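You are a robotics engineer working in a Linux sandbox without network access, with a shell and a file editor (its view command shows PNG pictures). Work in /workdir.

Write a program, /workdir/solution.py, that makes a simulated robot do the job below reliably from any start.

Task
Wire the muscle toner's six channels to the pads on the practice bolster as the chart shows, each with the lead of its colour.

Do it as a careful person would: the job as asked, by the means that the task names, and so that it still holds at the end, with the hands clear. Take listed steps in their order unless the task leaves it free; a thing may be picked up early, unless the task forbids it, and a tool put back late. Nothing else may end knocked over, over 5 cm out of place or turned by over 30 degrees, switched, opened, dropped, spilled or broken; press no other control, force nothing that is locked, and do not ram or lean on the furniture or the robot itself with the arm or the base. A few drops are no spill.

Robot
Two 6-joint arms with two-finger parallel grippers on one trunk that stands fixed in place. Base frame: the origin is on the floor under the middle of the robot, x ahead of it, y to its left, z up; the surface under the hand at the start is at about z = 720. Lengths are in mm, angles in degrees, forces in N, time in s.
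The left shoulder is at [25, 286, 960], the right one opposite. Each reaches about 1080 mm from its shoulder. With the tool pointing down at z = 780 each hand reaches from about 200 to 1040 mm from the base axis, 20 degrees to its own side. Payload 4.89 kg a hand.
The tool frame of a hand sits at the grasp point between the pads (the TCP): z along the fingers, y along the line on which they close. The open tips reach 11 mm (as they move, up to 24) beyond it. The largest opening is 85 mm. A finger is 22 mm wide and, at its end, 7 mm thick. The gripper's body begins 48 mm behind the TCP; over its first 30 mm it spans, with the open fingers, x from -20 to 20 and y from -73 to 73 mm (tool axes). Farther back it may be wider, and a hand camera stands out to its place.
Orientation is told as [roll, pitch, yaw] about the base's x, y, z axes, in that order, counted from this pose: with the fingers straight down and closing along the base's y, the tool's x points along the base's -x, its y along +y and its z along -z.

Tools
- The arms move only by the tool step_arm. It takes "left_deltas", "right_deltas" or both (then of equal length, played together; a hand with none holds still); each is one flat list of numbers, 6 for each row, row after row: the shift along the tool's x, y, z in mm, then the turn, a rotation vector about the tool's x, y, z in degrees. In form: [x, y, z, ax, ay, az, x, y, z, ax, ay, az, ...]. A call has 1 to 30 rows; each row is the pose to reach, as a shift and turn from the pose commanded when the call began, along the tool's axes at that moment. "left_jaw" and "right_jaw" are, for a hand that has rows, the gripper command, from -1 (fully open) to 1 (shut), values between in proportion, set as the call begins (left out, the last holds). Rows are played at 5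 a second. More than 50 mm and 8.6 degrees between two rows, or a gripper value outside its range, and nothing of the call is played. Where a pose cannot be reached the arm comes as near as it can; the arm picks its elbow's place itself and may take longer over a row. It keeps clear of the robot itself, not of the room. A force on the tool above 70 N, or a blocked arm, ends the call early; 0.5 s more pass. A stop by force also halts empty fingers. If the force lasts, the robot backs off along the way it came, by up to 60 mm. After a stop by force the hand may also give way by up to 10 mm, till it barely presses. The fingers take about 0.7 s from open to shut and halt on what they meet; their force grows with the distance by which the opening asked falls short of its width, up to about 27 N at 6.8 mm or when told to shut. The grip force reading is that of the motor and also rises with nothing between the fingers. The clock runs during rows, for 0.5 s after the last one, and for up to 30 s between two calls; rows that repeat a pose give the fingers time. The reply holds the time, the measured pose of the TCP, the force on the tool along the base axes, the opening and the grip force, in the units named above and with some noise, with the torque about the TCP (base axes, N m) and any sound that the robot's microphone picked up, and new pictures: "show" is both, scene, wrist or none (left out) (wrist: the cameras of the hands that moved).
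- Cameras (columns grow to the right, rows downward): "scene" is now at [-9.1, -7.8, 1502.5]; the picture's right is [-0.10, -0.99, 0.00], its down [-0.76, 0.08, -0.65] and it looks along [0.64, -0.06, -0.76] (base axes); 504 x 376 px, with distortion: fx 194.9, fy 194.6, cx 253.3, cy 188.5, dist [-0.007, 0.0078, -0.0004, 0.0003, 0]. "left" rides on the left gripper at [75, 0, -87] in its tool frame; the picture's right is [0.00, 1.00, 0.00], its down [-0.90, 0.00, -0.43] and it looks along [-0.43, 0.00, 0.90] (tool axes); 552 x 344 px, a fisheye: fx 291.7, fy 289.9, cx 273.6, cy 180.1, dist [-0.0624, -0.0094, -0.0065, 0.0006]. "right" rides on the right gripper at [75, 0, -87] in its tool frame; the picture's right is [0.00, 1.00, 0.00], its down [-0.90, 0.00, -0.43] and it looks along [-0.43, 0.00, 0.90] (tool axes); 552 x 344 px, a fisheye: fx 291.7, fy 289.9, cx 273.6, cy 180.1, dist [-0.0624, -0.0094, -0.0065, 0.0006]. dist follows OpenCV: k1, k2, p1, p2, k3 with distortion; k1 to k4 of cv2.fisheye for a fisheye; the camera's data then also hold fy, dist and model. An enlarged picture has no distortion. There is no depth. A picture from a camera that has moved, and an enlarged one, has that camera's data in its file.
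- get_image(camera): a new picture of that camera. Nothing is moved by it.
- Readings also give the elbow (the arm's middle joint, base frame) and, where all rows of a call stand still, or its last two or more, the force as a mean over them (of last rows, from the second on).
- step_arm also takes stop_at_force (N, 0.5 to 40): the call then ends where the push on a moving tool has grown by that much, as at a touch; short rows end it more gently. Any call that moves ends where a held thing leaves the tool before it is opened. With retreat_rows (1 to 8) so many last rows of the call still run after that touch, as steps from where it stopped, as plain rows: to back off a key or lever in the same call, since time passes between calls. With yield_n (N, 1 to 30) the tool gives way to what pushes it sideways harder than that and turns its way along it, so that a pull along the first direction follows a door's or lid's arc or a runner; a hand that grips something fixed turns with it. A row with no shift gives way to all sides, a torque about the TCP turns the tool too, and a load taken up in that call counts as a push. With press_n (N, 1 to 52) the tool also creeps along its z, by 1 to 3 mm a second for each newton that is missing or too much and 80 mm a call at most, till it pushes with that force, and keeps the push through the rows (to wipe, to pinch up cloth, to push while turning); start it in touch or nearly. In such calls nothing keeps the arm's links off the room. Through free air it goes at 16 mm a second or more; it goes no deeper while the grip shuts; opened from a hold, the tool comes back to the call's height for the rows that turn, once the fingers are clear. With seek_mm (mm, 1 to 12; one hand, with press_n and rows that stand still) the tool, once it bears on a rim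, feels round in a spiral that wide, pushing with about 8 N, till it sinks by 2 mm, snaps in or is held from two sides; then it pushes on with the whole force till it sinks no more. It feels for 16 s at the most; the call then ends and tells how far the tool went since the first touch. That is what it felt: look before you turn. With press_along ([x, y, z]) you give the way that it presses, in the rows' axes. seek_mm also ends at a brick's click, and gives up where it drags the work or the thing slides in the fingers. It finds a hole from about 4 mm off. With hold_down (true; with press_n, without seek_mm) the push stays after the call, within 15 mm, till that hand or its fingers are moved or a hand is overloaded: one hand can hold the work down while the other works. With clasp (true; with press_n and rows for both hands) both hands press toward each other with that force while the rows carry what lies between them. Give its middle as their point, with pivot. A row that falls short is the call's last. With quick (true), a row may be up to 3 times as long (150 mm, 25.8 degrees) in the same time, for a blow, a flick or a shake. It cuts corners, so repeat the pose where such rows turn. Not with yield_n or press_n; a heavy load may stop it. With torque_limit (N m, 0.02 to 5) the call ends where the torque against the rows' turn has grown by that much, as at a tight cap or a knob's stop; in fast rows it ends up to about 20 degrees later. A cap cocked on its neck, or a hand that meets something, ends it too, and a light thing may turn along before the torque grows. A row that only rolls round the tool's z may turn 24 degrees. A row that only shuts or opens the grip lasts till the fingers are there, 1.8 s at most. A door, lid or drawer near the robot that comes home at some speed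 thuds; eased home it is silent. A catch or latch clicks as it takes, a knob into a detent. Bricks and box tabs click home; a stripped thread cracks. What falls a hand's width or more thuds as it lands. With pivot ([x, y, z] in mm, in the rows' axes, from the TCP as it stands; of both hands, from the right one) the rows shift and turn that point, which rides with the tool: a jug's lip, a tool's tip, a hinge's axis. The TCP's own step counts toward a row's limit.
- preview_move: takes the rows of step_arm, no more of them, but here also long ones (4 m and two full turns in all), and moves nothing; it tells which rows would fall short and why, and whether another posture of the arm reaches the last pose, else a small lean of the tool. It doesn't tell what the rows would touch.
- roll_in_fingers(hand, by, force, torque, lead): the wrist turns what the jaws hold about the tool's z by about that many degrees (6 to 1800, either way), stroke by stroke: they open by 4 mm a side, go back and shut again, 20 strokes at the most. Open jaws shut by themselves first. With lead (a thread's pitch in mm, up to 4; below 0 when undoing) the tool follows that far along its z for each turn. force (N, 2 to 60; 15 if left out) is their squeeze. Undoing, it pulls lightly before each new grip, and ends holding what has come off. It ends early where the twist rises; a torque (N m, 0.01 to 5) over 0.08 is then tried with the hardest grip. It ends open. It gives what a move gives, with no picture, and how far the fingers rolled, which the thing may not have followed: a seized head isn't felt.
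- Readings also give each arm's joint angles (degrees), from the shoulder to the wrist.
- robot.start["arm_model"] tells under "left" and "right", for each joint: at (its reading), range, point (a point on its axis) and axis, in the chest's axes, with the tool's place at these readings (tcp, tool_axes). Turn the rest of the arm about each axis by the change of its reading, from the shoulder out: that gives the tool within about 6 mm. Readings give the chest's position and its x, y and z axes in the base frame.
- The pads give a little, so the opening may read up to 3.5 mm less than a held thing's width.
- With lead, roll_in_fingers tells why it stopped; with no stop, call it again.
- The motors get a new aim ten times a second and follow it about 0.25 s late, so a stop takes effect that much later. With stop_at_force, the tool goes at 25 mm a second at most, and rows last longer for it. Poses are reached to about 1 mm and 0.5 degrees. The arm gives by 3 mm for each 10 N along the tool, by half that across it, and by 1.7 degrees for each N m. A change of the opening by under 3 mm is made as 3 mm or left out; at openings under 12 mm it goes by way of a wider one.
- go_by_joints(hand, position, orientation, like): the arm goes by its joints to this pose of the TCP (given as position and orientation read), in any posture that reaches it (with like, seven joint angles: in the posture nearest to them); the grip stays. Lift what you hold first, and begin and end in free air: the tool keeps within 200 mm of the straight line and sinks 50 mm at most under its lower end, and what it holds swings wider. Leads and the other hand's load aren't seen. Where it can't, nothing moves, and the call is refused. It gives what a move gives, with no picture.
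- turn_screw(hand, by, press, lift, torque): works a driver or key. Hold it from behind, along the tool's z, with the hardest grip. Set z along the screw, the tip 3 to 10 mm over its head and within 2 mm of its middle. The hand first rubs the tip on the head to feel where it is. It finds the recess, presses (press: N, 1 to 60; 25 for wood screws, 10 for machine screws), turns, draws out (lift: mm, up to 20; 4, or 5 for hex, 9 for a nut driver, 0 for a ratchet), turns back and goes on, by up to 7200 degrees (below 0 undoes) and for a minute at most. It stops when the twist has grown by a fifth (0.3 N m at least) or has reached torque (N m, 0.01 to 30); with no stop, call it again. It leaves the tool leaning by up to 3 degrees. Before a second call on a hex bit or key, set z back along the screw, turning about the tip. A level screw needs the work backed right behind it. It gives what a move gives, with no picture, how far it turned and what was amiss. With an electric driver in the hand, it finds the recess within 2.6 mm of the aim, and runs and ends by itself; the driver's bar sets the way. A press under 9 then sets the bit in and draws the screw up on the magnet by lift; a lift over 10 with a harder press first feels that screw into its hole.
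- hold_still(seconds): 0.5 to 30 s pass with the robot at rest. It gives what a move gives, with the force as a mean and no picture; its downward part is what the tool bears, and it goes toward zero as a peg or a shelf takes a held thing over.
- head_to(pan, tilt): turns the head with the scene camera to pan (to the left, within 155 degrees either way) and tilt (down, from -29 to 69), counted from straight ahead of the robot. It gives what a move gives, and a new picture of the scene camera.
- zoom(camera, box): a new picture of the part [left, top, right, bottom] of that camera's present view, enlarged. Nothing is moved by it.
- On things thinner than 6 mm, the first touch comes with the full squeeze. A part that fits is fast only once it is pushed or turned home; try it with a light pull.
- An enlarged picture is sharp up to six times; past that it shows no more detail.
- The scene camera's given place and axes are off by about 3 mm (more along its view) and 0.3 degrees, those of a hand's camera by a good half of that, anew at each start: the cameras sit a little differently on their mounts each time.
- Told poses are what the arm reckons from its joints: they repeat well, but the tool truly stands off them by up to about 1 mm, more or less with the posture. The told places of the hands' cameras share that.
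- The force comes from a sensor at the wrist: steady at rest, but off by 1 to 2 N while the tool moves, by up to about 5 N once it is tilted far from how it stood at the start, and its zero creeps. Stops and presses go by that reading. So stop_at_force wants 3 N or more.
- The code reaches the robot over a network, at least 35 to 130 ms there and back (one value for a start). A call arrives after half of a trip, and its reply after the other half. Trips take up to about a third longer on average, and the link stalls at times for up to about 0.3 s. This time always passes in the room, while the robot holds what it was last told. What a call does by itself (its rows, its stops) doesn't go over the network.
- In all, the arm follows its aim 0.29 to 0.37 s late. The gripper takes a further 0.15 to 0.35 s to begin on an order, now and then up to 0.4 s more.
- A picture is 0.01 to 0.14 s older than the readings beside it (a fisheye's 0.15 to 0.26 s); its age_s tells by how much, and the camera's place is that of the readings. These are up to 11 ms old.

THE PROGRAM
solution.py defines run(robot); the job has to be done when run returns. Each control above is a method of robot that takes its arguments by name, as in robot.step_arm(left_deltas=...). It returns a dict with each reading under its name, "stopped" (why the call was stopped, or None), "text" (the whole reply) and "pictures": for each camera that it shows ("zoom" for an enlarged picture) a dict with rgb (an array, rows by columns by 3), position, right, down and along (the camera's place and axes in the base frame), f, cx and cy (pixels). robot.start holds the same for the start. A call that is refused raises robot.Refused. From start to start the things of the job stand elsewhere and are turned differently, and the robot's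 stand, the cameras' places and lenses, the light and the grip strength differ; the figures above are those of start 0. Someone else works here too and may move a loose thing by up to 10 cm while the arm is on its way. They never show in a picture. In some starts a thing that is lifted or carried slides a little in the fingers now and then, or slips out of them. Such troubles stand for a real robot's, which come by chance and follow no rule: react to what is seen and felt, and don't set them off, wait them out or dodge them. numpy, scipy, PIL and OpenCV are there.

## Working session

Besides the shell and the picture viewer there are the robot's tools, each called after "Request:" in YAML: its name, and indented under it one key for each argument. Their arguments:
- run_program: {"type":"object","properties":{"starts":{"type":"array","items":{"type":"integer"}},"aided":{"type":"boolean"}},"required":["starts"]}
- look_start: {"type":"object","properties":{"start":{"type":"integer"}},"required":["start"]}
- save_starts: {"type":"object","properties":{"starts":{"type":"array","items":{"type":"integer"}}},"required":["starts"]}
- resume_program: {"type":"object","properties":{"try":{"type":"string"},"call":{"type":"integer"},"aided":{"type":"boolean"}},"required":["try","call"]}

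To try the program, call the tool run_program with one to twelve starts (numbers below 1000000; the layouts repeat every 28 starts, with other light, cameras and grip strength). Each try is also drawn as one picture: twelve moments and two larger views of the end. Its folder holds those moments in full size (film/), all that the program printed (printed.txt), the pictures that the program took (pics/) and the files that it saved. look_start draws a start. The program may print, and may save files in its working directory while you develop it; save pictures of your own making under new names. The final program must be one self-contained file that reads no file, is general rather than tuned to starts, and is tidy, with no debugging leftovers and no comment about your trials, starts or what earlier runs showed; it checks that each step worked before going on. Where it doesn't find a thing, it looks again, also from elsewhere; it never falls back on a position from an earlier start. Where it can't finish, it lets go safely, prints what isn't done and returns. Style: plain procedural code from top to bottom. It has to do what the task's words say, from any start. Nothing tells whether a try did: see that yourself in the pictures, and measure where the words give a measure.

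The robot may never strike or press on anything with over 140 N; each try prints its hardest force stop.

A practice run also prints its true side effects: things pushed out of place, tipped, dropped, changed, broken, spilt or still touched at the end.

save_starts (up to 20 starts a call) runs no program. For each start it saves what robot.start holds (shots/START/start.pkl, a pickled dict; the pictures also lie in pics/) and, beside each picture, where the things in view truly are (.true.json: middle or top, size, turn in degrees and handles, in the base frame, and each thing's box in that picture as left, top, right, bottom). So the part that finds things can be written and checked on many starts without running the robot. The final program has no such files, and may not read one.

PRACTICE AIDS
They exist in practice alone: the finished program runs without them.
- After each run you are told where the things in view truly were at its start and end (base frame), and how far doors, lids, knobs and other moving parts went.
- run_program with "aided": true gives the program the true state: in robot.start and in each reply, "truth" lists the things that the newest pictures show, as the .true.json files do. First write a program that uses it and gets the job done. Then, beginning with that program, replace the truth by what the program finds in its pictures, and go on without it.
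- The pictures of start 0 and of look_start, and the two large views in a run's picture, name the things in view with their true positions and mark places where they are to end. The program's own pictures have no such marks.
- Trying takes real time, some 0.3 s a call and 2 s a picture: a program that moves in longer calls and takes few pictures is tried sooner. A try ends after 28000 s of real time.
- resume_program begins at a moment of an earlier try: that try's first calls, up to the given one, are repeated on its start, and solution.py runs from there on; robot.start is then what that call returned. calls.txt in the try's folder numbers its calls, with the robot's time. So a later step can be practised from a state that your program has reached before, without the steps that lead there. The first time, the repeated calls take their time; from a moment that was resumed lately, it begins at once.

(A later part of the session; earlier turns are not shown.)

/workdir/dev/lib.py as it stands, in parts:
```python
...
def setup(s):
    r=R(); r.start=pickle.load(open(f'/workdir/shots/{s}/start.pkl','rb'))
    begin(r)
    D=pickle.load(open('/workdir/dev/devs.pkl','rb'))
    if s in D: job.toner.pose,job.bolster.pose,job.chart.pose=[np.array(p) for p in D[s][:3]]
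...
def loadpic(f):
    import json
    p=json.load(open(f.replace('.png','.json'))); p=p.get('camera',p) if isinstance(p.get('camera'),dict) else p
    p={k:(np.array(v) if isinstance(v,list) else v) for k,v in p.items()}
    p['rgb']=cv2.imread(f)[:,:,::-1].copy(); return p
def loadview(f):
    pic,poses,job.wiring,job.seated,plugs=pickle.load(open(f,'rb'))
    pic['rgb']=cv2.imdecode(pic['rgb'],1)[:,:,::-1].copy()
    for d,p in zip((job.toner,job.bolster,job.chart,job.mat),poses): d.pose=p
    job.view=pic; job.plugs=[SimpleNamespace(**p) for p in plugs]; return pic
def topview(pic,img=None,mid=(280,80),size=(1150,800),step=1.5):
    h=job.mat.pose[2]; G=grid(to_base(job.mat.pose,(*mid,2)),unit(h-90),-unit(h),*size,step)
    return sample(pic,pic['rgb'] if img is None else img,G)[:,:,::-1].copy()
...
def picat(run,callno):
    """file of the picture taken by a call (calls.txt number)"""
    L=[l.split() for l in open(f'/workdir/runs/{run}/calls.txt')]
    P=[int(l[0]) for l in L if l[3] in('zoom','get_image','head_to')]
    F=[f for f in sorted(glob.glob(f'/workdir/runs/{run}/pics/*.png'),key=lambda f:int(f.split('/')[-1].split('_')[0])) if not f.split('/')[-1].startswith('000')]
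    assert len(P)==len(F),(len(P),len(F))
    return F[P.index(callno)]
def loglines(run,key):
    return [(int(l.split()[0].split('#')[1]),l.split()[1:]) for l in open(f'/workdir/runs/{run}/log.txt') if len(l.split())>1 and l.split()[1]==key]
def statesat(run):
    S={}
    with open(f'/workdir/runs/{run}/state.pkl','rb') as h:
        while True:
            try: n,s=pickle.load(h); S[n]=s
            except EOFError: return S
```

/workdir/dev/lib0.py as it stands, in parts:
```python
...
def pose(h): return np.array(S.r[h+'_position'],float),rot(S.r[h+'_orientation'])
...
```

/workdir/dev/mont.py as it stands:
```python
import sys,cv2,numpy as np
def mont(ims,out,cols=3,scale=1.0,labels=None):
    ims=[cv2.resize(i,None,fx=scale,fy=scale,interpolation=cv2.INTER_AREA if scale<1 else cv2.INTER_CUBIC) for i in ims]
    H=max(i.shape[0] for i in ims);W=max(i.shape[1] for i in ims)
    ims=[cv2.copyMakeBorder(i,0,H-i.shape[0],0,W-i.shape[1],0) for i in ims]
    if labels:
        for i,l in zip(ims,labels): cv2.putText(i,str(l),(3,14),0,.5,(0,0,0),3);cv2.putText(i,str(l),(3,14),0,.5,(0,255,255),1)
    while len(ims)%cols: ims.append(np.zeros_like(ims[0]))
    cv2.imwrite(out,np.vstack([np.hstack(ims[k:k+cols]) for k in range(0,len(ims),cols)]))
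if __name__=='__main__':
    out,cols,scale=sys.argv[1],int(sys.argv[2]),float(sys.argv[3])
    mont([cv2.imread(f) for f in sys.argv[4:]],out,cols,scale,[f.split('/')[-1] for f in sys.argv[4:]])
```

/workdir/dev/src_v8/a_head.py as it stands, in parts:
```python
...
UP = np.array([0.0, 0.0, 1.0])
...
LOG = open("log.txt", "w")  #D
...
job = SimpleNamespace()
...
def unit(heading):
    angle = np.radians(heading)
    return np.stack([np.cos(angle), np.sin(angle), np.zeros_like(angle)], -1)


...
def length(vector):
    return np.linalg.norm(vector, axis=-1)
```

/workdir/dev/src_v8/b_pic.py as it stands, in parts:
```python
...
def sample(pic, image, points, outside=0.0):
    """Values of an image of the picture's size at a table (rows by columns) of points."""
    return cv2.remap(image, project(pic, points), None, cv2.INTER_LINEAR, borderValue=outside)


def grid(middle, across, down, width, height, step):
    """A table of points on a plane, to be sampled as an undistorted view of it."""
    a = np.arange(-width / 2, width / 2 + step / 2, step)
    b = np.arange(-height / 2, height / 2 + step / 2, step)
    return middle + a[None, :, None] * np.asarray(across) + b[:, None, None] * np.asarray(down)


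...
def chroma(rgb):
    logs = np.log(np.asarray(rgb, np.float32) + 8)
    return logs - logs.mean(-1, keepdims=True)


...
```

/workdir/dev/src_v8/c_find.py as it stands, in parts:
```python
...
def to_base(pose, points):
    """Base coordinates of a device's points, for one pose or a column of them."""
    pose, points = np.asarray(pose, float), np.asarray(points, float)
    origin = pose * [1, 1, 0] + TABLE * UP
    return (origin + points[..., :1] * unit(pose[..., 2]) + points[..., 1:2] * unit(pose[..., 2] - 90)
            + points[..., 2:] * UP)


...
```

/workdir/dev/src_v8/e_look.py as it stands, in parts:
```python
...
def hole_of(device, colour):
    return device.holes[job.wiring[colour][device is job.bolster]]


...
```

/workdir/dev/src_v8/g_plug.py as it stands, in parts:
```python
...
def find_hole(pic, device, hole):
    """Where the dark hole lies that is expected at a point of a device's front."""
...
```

View /workdir/v/a.png

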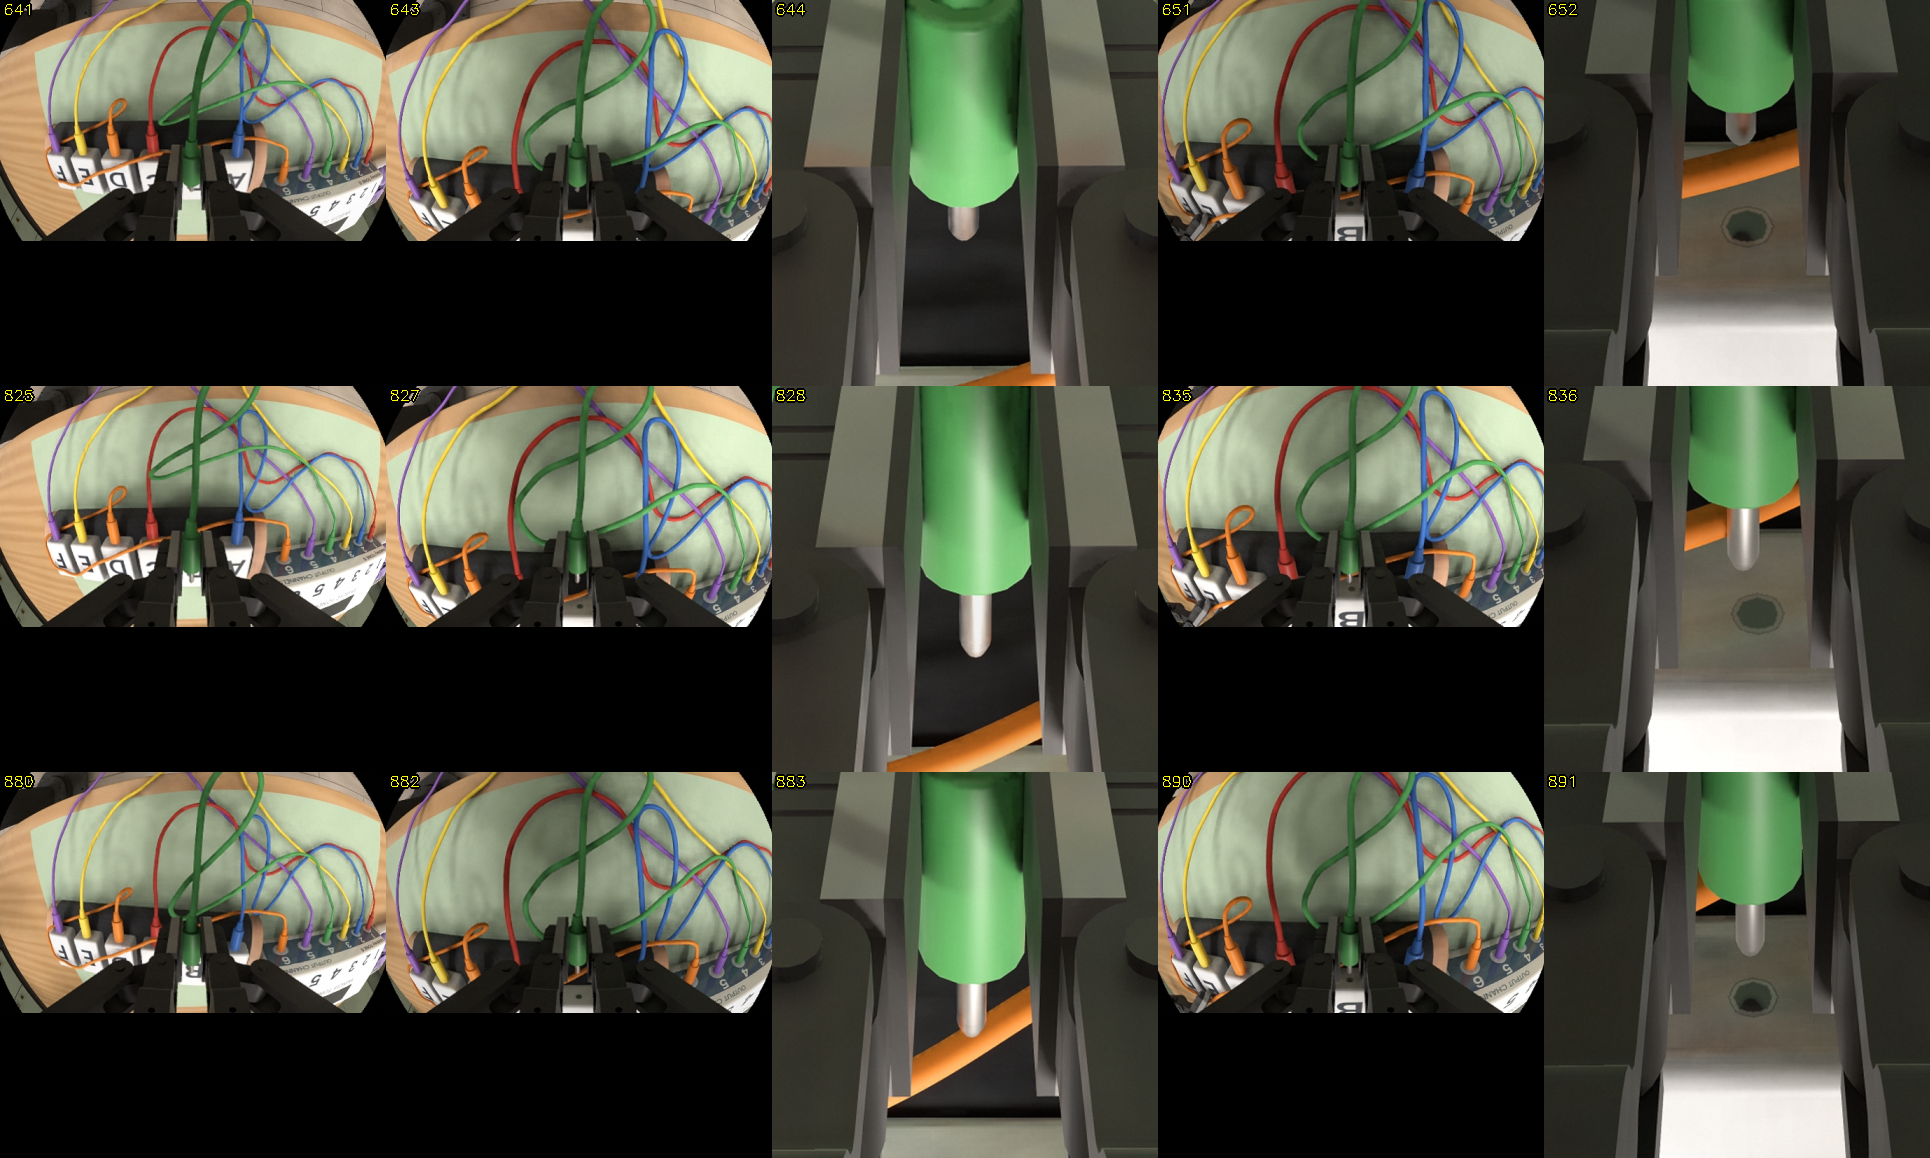

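```bash
cd /workdir && cat dev/src/b_pic.py | sed -n 1,111p; sed -n '/^def bolster_model/,/^def chart_model/p' dev/src/c_find.py; cat dev/src/d_arm.py
```

```text
# ---------------------------------------------------------------- pictures

def camera_axes(pic):
    return np.array([pic["right"], pic["down"], pic["along"]], float)


def project(pic, points):
    """Pixels at which points of the base frame appear."""
    seen = ((points - np.asarray(pic["position"])) @ camera_axes(pic).T).astype(np.float32)
    if pic.get("model") == "fisheye":
        k = np.float32(pic["dist"])
        off = np.maximum(np.hypot(seen[..., 0], seen[..., 1]), 1e-6)
        t = np.arctan2(off, seen[..., 2])
        q = t * t
        flat = seen[..., :2] * (t * (1 + q * (k[0] + q * (k[1] + q * (k[2] + q * k[3])))) / off)[..., None]
    else:
        flat = seen[..., :2] / np.maximum(seen[..., 2:], 1.0)
    return flat * np.float32([pic["f"], pic.get("fy", pic["f"])]) + np.float32([pic["cx"], pic["cy"]])


def on_plane(pic, pixels, point, normal):
    """Where the rays through pixels of an enlarged picture meet a plane."""
    flat = (np.asarray(pixels, float) - [pic["cx"], pic["cy"]]) / pic["f"]
    rays = flat @ camera_axes(pic)[:2] + pic["along"]
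    return pic["position"] + rays * ((point - np.asarray(pic["position"])) @ normal / (rays @ normal))[..., None]


def sample(pic, image, points, outside=0.0):
    """Values of an image of the picture's size at a table (rows by columns) of points."""
    return cv2.remap(image, project(pic, points), None, cv2.INTER_LINEAR, borderValue=outside)


def grid(middle, across, down, width, height, step):
    """A table of points on a plane, to be sampled as an undistorted view of it."""
    a = np.arange(-width / 2, width / 2 + step / 2, step)
    b = np.arange(-height / 2, height / 2 + step / 2, step)
    return middle + a[None, :, None] * np.asarray(across) + b[:, None, None] * np.asarray(down)


def pixels_per_mm(pic):
    """The picture's scale where its middle shows the table."""
    return pic["f"] * -pic["along"][2] / (pic["position"][2] - TABLE)


def brightness(pic):
    return np.log(pic["rgb"].astype(np.float32).mean(2) + 10)


def chroma(rgb):
    logs = np.log(np.asarray(rgb, np.float32) + 8)
    return logs - logs.mean(-1, keepdims=True)


def paleness(pic):
    return -1.5 * length(chroma(cv2.GaussianBlur(pic["rgb"], (0, 0), 0.7)))


def greenness(pic):
    tint = chroma(cv2.GaussianBlur(pic["rgb"], (0, 0), 0.7))
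    return 2 * (tint[..., 1] - tint[..., 0])


def outline(pic, points):
    """The pixels within the outline of some points."""
    inside = np.zeros(pic["rgb"].shape[:2], np.uint8)
    points = points[(points - pic["position"]) @ pic["along"] > 20]
    if len(points):
        cv2.fillConvexPoly(inside, cv2.convexHull(project(pic, points).astype(np.int32)), 1)
    return inside > 0


def core_of(mask):
    """A colour's mask without the thin fringes in which other colours blend into it."""
    return cv2.morphologyEx(mask, cv2.MORPH_OPEN, cv2.getStructuringElement(cv2.MORPH_CROSS, (3, 3)))


def distance_from(mask, step):
    return step * np.minimum(cv2.distanceTransform(np.uint8(~mask), cv2.DIST_L2, 5), 1000)


def loop_of(cord, width, step):
    """A cord's mask with its loops filled in, up to a width."""
    return distance_from(distance_from(cord, step) > width / 2, step) > width / 2 - step


def colour_masks(pic):
    """For each lead's colour, the pixels that have it; the table's wood gives the white balance."""
    rgb = cv2.GaussianBlur(pic["rgb"], (0, 0), 0.7)
    tint, light = chroma(rgb), rgb.max(2)
    wood = (length(tint - chroma(WOOD)) < 0.14) & (light > 130)
    glare = light > 220
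    if wood.mean() > 0.05:
        tint -= np.median(tint[wood], 0) - chroma(WOOD)
        glare = light > min(1.08 * np.median(light[wood]), 245)
    bare = cv2.blur(wood.astype(np.float32), (int(30 * pixels_per_mm(pic)) + 1,) * 2) > 0.45
    panel = outline(pic, to_base(job.toner.pose, grid(np.array([0, 0, 36]), (0, 1, 0), UP, 300, 90, 15)))
    misfits = {name: length(tint - chroma(colour)) * 0.7 for name, colour in LEADS.items()}
    misfits["yellow"] = np.minimum(misfits["yellow"], length(tint - chroma(GLARING_YELLOW)) + (light < 215))
    least = np.min(list(misfits.values()), 0)
    for colours, unlikely in ((BACKGROUNDS, False), (MAT_TONES, bare), ([PANEL], ~panel)):
        for colour in colours:
            least = np.minimum(least, length(tint - chroma(colour)) + unlikely)
    span = 2 * int(3.5 * pixels_per_mm(pic)) + 3
    masks = {}
    for name, colour in LEADS.items():
        own = (misfits[name] <= least) & (light > 0.3 * max(colour))
        between = cv2.morphologyEx(own.astype(np.uint8), cv2.MORPH_CLOSE, np.ones((span, span))) > 0
        masks[name] = (own | (between & glare)).astype(np.float32)
    return masks


def bolster_model():
    holes = np.array([[0, 46 * (i - 2.5), 55.5] for i in range(6)])
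    edges = edge((-20, -130, 0), (-20, 130, 0), (0.5, 0, 0.9), 12)
    for _, u, _ in holes:
        edges += edge((0, u - 11, 41), (0, u + 11, 41), (-0.5, 0, -0.9), 3)
        edges += edge((56, u - 10, 68), (56, u + 10, 68), (1, 0, 0), 2)
        for side in (-1, 1):
            edges += edge((0, u + 18 * side, 46), (0, u + 18 * side, 62), (0, side, 0), 2)
            edges += edge((12, u + 18 * side, 68), (42, u + 18 * side, 68), (0, side, 0), 2)
    for side in (-1, 1):
        edges += edge((-18, 143 * side, 12), (-6, 143 * side, 36), (0, -side, 0), 4)
    return SimpleNamespace(name="bolster", holes=holes, edges=np.array(edges), look=brightness, pose=None)


def on_chart(across, height):
    """A point of the chart's board, which leans back by 30 degrees."""
    return np.array([0.5 * height, across, 0.866 * height])


def chart_model():
# ---------------------------------------------------------------- moving the arms
# A stance is a position of the TCP with the tool's axes (the columns of a matrix), both in the base frame.

def call(tool, **arguments):
    reply = getattr(job.robot, tool)(**arguments)
    if "left_position" in reply:
        job.now = reply
    job.snapped = job.snapped or "snap" in "".join(line for line in reply["text"].splitlines() if line.startswith("heard"))
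    snapshot()  #D
    return reply


def stance_of(hand):
    turn = Rotation.from_euler("xyz", job.now[hand + "_orientation"], degrees=True)
    return np.array(job.now[hand + "_position"], float), turn.as_matrix() @ DOWN


def force_on(hand):
    return np.array(job.now[hand + "_wrist_force"], float)


def opening(hand):
    return job.now[hand + "_gripper_width"]


def tool_axes(heading, lean=(0, 0, 0)):
    """Axes of a hand that stands upright across a plug of this heading and is then leant by a rotation vector."""
    turn = Rotation.from_rotvec(lean, degrees=True) * Rotation.from_euler("z", heading, degrees=True)
    return turn.as_matrix() @ DOWN


def lean_and_heading(axes):
    side = np.cross(-UP, axes[:, 2])
    lean = side / max(length(side), 1e-9) * np.degrees(np.arctan2(length(side), -axes[2, 2]))
    upright = Rotation.from_rotvec(-lean, degrees=True).as_matrix() @ axes
    return np.r_[lean, heading_of(-upright[:, 0])]


def arm_model(hand):
    start = job.robot.start
    model, chest, turn = start["arm_model"][hand], np.array(start["chest position"]), np.array(start["chest axes"])
    at, limits, point, axis = (np.array(model[key], float)[JOINTS] for key in ("at", "range", "point", "axis"))
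    return SimpleNamespace(at=at, limits=limits, point=point @ turn + chest, axis=axis @ turn / length(axis)[:, None],
                           tcp=np.array(model["tcp"]) @ turn + chest, axes=(np.array(model["tool_axes"]) @ turn).T)


def arm_pose(arm, angles):
    """The places and the axes of an arm's joints at these angles, and the stance of its hand."""
    turns = Rotation.from_rotvec(arm.axis * (angles - arm.at)[:, None], degrees=True).as_matrix()
    turn, offset, points, hinges = np.eye(3), np.zeros(3), [], []
    for point, axis, own in zip(arm.point, arm.axis, turns):
        points.append(turn @ point + offset)
        hinges.append(turn @ axis)
        offset, turn = offset + turn @ (point - own @ point), turn @ own
    return np.array(points), np.array(hinges), turn @ arm.tcp + offset, turn @ arm.axes


def solve_arm(hand, position, axes):
    """Joint angles for a stance, or None where it is out of reach."""
    arm = job.arms[hand]
    angles = arm.at.copy()
    for _ in range(40):
        points, hinges, tcp, tool = arm_pose(arm, angles)
        error = np.r_[position - tcp, 200 * np.cross(tool[:, 2], axes[:, 2])]
        if length(error) < 0.5:
            angles[5] = wrap(angles[5] + Rotation.from_matrix(axes @ tool.T).as_rotvec(degrees=True) @ hinges[5])
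            return angles
        slope = np.hstack([np.cross(hinges, tcp - points), 200 * hinges])[:5]
        change = np.degrees(np.linalg.solve(slope @ slope.T + 100 * np.eye(5), slope @ error))
        angles[:5] = np.clip(angles[:5] + change * min(1, 20 / abs(change).max()), *arm.limits[:5].T)
    return None


def wrist_place(hand, position, axes):
    return arm_pose(job.arms[hand], solve_arm(hand, position, axes))[0][3]


def reaches(hand, position, axes, bend=22):
    """Whether the arm gets to a stance with its elbow still bent."""
    angles = solve_arm(hand, position, axes)
    return angles is not None and angles[2] > bend


def wrist_turn(hand, position, axes):
    """The axes nearest to these that the last joint's stops allow, and the turn of the hand's heading to them."""
    angles = solve_arm(hand, position, axes)
    if angles is None:
        raise Trouble(f"the {hand} hand cannot reach a place")
    arm, now = job.arms[hand], job.now[hand + "_joint angles"][6]
    wanted = angles[5] + np.array([-360, 0, 360])
    allowed = np.clip(wanted, *(arm.limits[5] + [3, -3]))
    best = np.argmin(abs(allowed - now) + abs(allowed - wanted) * (6 if job.held[hand] else 20))
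    sense = np.sign(arm.axis[5, 2])
    roll = Rotation.from_euler("z", sense * (wanted - allowed)[best], degrees=True).as_matrix()
    return axes @ roll, sense * (allowed[best] - now)


def course(hand, position, axes):
    """Start and end (position, lean, heading) of a straight move, turning the way that the last joint allows."""
    here, now = stance_of(hand)
    axes, turn = wrist_turn(hand, position, axes)
    start, end = np.r_[here, lean_and_heading(now)], np.r_[position, lean_and_heading(axes)]
    end[6] = start[6] + turn + wrap(end[6] - start[6] - turn)
    return start, end


def jaw_order(width):
    return 1 - 2 * width / 85


def move(goals, step=45.0, rest=1, jaws=None, gently=False, **options):
    """Take hands (a dict of stances) straight to their goals together; False if something stopped them."""
    courses = {hand: course(hand, *goal) for hand, goal in goals.items()}
    count = max(max(length((b - a)[:3]) / step, length((b - a)[3:]) / 8, 1) for a, b in courses.values())
    shares = np.linspace(0, 1, int(np.ceil(count * (1.6 if gently else 1))) + 1)[1:]
    if gently:
        shares = (1 - np.cos(np.pi * shares)) / 2
    orders = {hand + "_jaw": jaw_order(width) for hand, width in (jaws or {}).items()}
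    for part in np.array_split(shares, (len(shares) - 1) // 27 + 1):
        for hand, (start, end) in courses.items():
            here, now = stance_of(hand)
            ways = start + (end - start) * np.r_[part, [1.0] * rest * int(part[-1] == 1)][:, None]
            turns = Rotation.from_matrix([now.T @ tool_axes(way[6], way[3:6]) for way in ways]).as_rotvec(degrees=True)
            orders[hand + "_deltas"] = np.hstack([(ways[:, :3] - here) @ now, turns]).ravel().tolist()
        call("step_arm", **orders, **options)
        if job.now["stopped"]:
            break
    for hand, goal in goals.items():  #D
        note("  move", hand, goal[0].round(), "off", stance_of(hand)[0] - goal[0], np.round(job.now[hand + "_orientation"]), "F", force_on(hand), "w", opening(hand), "j7", job.now[hand + "_joint angles"][6], extra())  #D
    return not job.now["stopped"]


def travel(goals, **options):
    """Move through free air, and make sure that the hands got there."""
    free = move(goals, **options)
    if not free or any(length(stance_of(hand)[0] - goal[0]) > 15 for hand, goal in goals.items()):
        raise Trouble("a hand was held up on its way")


def shift(hand, by, rows=1, rest=1, **options):
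    """Shift the pose that a hand was last told, and with it any push that it exerts; False if a force stopped it."""
    row = np.r_[np.asarray(by, float) @ stance_of(hand)[1], 0, 0, 0]
    shares = np.r_[np.arange(1, rows + 1) / rows, [1.0] * rest]
    call("step_arm", **{hand + "_deltas": (shares[:, None] * row).ravel().tolist()}, **options)
    note("  shift", hand, by, "at", stance_of(hand)[0], "F", force_on(hand), "w", opening(hand), extra())  #D
    return not job.now["stopped"]


def set_jaws(hand, width):
    shift(hand, np.zeros(3), rest=3, **{hand + "_jaw": jaw_order(width)})


def picture(camera):
    return call("get_image", camera=camera)["pictures"][camera]


def enlarged(camera, view, points):
    """An enlarged picture of the part of a camera's present view that holds these points."""
    pixels = project(view, np.asarray(points, float))
    size = np.array(view["rgb"].shape[1::-1], float)
    shape = size / size[0] if camera == "scene" else np.ones(2)
    half = np.minimum((np.ptp(pixels, axis=0) / shape).max() * shape, size) / 2
    middle = np.clip((pixels.min(0) + pixels.max(0)) / 2, half, size - half)
    return call("zoom", camera=camera, box=np.r_[middle - half, middle + half].tolist())["pictures"]["zoom"]


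def box_round(middle, half):
    return middle + half * np.array([[1, 0, 0], [-1, 0, 0], [0, 1, 0], [0, -1, 0]])
```

```bash
cd /workdir && cat > dev/t_face.py <<'E'
exec(open('/workdir/dev/lib.py').read())
import os,io
setup(1); LOG=io.StringIO(); rows=[]
for r in sorted(glob.glob('runs/04[089]_start*')+glob.glob('runs/05[12]_start*')+glob.glob('runs/066_start*')):
    run=os.path.basename(r); S=statesat(run)
    L=[(int(l.split()[0].split('#')[1]),l.split()[1:]) for l in open(r+'/log.txt') if len(l.split())>1]
    for j,(n,w) in enumerate(L):
        if w[0]!='hole': continue
        nxt=[]
        for m,v in L[j+1:]:
            if v[0] in('hole','PICK'): break
            if v[0] in('START','HOME'): nxt.append(v)
        if not nxt: continue
        colour,dev=nxt[0][1:3]
        st=S[n]; job.toner.pose=st['toner']; job.bolster.pose=st['bolster']; job.wiring=st['wiring']
        d=getattr(job,dev); pic=loadpic(picat(run,n)); hole=find_hole(pic,d,to_base(d.pose,hole_of(d,colour)))
        G=grid(hole-7*UP,unit(d.pose[2]-90),-UP,10,30,0.25)
        rgb=sample(pic,cv2.GaussianBlur(pic['rgb'],(0,0),2),G)
        sat=length(chroma(rgb))
        prof=(sat>0.55).mean(1)
        top=8-0.25*np.argmax(prof>0.15) if (prof>0.15).any() else -99
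        H=[(v[3],max(int(x.split(',')[0]) for x in v[6:])) for v in nxt if v[0]=='HOME']
        rows.append((top,run,n,colour,dev,sum(v[0]=='START' for v in nxt),H,picat(run,n)))
pickle.dump(rows,open('dev/face.pkl','wb'))
rows.sort(key=lambda r:-r[0]); B=[r for r in rows if r[4]=='bolster']; print(len(B))
for r in B[:30]: print(r[:-1])
mont([cv2.imread(r[-1]) for r in B[:30]],'v/a.png',10,0.35,['%s %d %.0f'%(r[1][2:3]+'_'+r[1].split('start')[1],r[2],r[0]) for r in B[:30]])
E
timeout 570 python dev/t_face.py
```

```text
229
(np.float64(8.0), '051_start41', 300, 'orange', 'bolster', 1, [('1.0', 18)])
(np.float64(5.0), '048_start44', 405, 'orange', 'bolster', 2, [('0.0', 29), ('1.0', 21)])
(np.float64(1.75), '066_start71', 610, 'yellow', 'bolster', 1, [('1.0', 24)])
(np.float64(1.0), '066_start72', 701, 'green', 'bolster', 3, [('0.0', 10), ('0.0', 1)])
(np.float64(0.0), '066_start72', 551, 'blue', 'bolster', 1, [('1.0', 22)])
(np.float64(-1.5), '048_start45', 291, 'orange', 'bolster', 1, [('0.0', 29), ('1.0', 21)])
(np.float64(-6.0), '066_start72', 652, 'green', 'bolster', 1, [('0.0', 30), ('0.0', 31), ('0.0', 6), ('0.0', 8), ('0.0', 6)])
(np.float64(-13.25), '049_start31', 884, 'yellow', 'bolster', 1, [('1.0', 21)])
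(np.float64(-13.75), '048_start35', 231, 'red', 'bolster', 1, [('1.0', 19)])
(np.float64(-13.75), '049_start33', 404, 'orange', 'bolster', 1, [('1.0', 16)])
(np.float64(-14.25), '049_start31', 665, 'red', 'bolster', 1, [('1.0', 19)])
(np.float64(-14.5), '066_start72', 836, 'green', 'bolster', 1, [('0.0', 26), ('0.0', 29), ('0.0', 8), ('0.0', 11), ('0.0', 10)])
(np.float64(-14.75), '049_start31', 359, 'orange', 'bolster', 1, [('1.0', 22)])
(np.float64(-15.0), '048_start38', 384, 'yellow', 'bolster', 1, [('1.0', 14)])
(np.float64(-15.25), '049_start34', 421, 'orange', 'bolster', 1, [('1.0', 23)])
(np.float64(-15.25), '052_start68', 435, 'orange', 'bolster', 1, [('1.0', 13)])
(np.float64(-15.25), '052_start70', 303, 'red', 'bolster', 1, [('1.0', 17)])
(np.float64(-15.25), '052_start70', 400, 'orange', 'bolster', 1, [('1.0', 24)])
(np.float64(-15.25), '052_start87', 355, 'red', 'bolster', 1, [('1.0', 26)])
(np.float64(-15.5), '048_start38', 288, 'red', 'bolster', 1, [('1.0', 20)])
(np.float64(-15.5), '049_start33', 187, 'red', 'bolster', 1, [('0.0', 29), ('1.0', 17)])
(np.float64(-15.5), '066_start48', 199, 'red', 'bolster', 1, [('1.0', 13)])
(np.float64(-15.5), '066_start48', 300, 'yellow', 'bolster', 1, [('1.0', 13)])
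(np.float64(-15.75), '048_start35', 603, 'yellow', 'bolster', 1, [('1.0', 13)])
(np.float64(-15.75), '051_start30', 428, 'yellow', 'bolster', 1, [('1.0', 16)])
(np.float64(-15.75), '052_start68', 336, 'red', 'bolster', 1, [('1.0', 15)])
(np.float64(-15.75), '052_start68', 532, 'yellow', 'bolster', 1, [('1.0', 18)])
(np.float64(-15.75), '052_start87', 752, 'orange', 'bolster', 1, [('0.0', 31), ('1.0', 17)])
(np.float64(-16.0), '048_start35', 437, 'orange', 'bolster', 1, [('1.0', 12)])
(np.float64(-16.0), '048_start45', 497, 'yellow', 'bolster', 1, [('0.0', 29), ('1.0', 17)])
```

View /workdir/v/a.png

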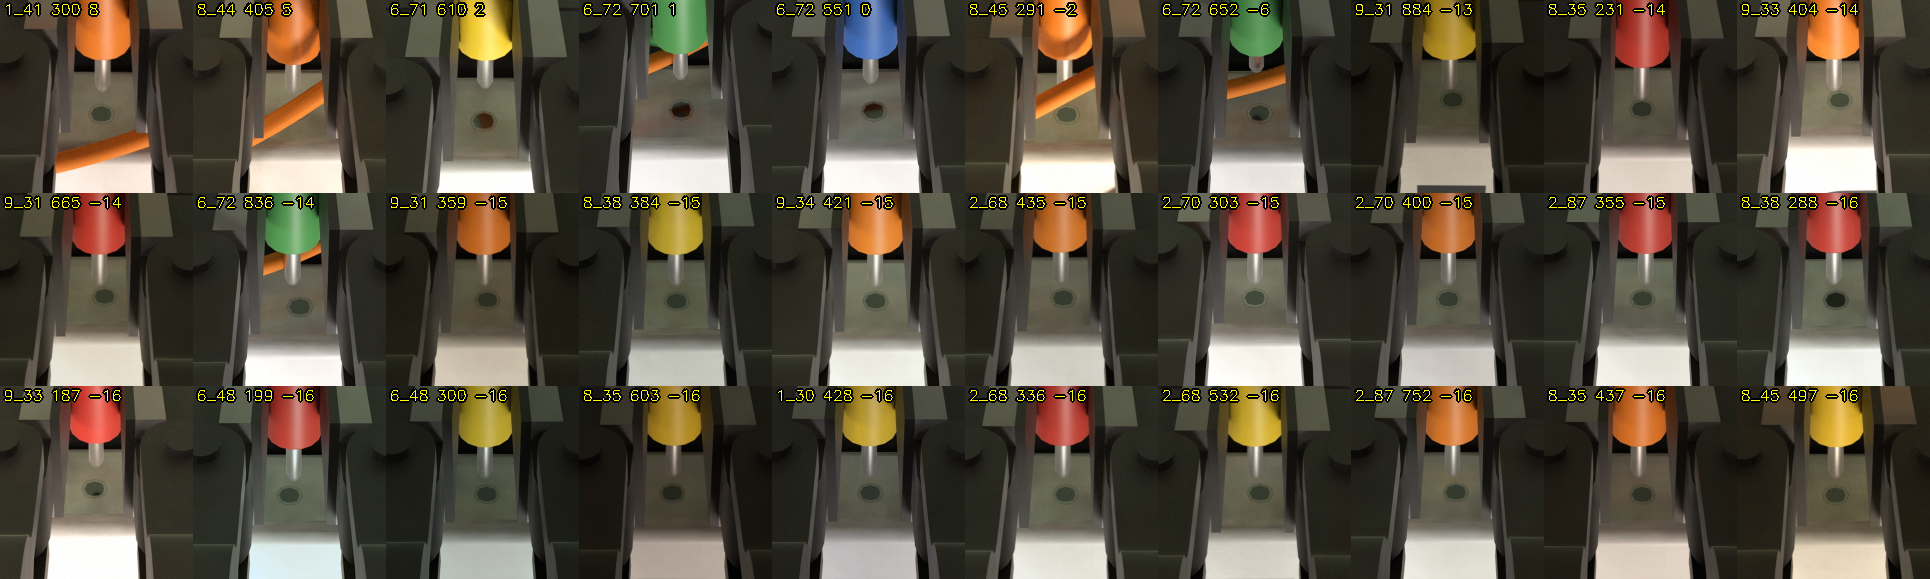

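```bash
cd /workdir && cat > dev/x.py <<'E'
exec(open('/workdir/dev/lib.py').read())
setup(1); ims=[]; lab=[]
for run,n in (('051_start41',300),('048_start44',405),('048_start45',291),('066_start72',222)):
    fs=sorted(glob.glob(f'runs/{run}/view_*.pkl')); k=[int(f.split('_')[-1][:-4])<n for f in fs].index(False)
    p=loadview(fs[k-1]); ims.append(topview(p,None,(130,150),(660,410),1.2)); lab.append(run)
    m=[c for c,w in loglines(run,'refit') if c<n][-1]
    ims.append(cv2.imread(picat(run,m))[::-1,::-1].copy()); lab.append(str(m))
    p=loadview(fs[k]); ims.append(topview(p,None,(130,150),(660,410),1.2)); lab.append('')
mont(ims,'v/a.png',3,1,lab)
E
python dev/x.py
```

```text
(no output)
```

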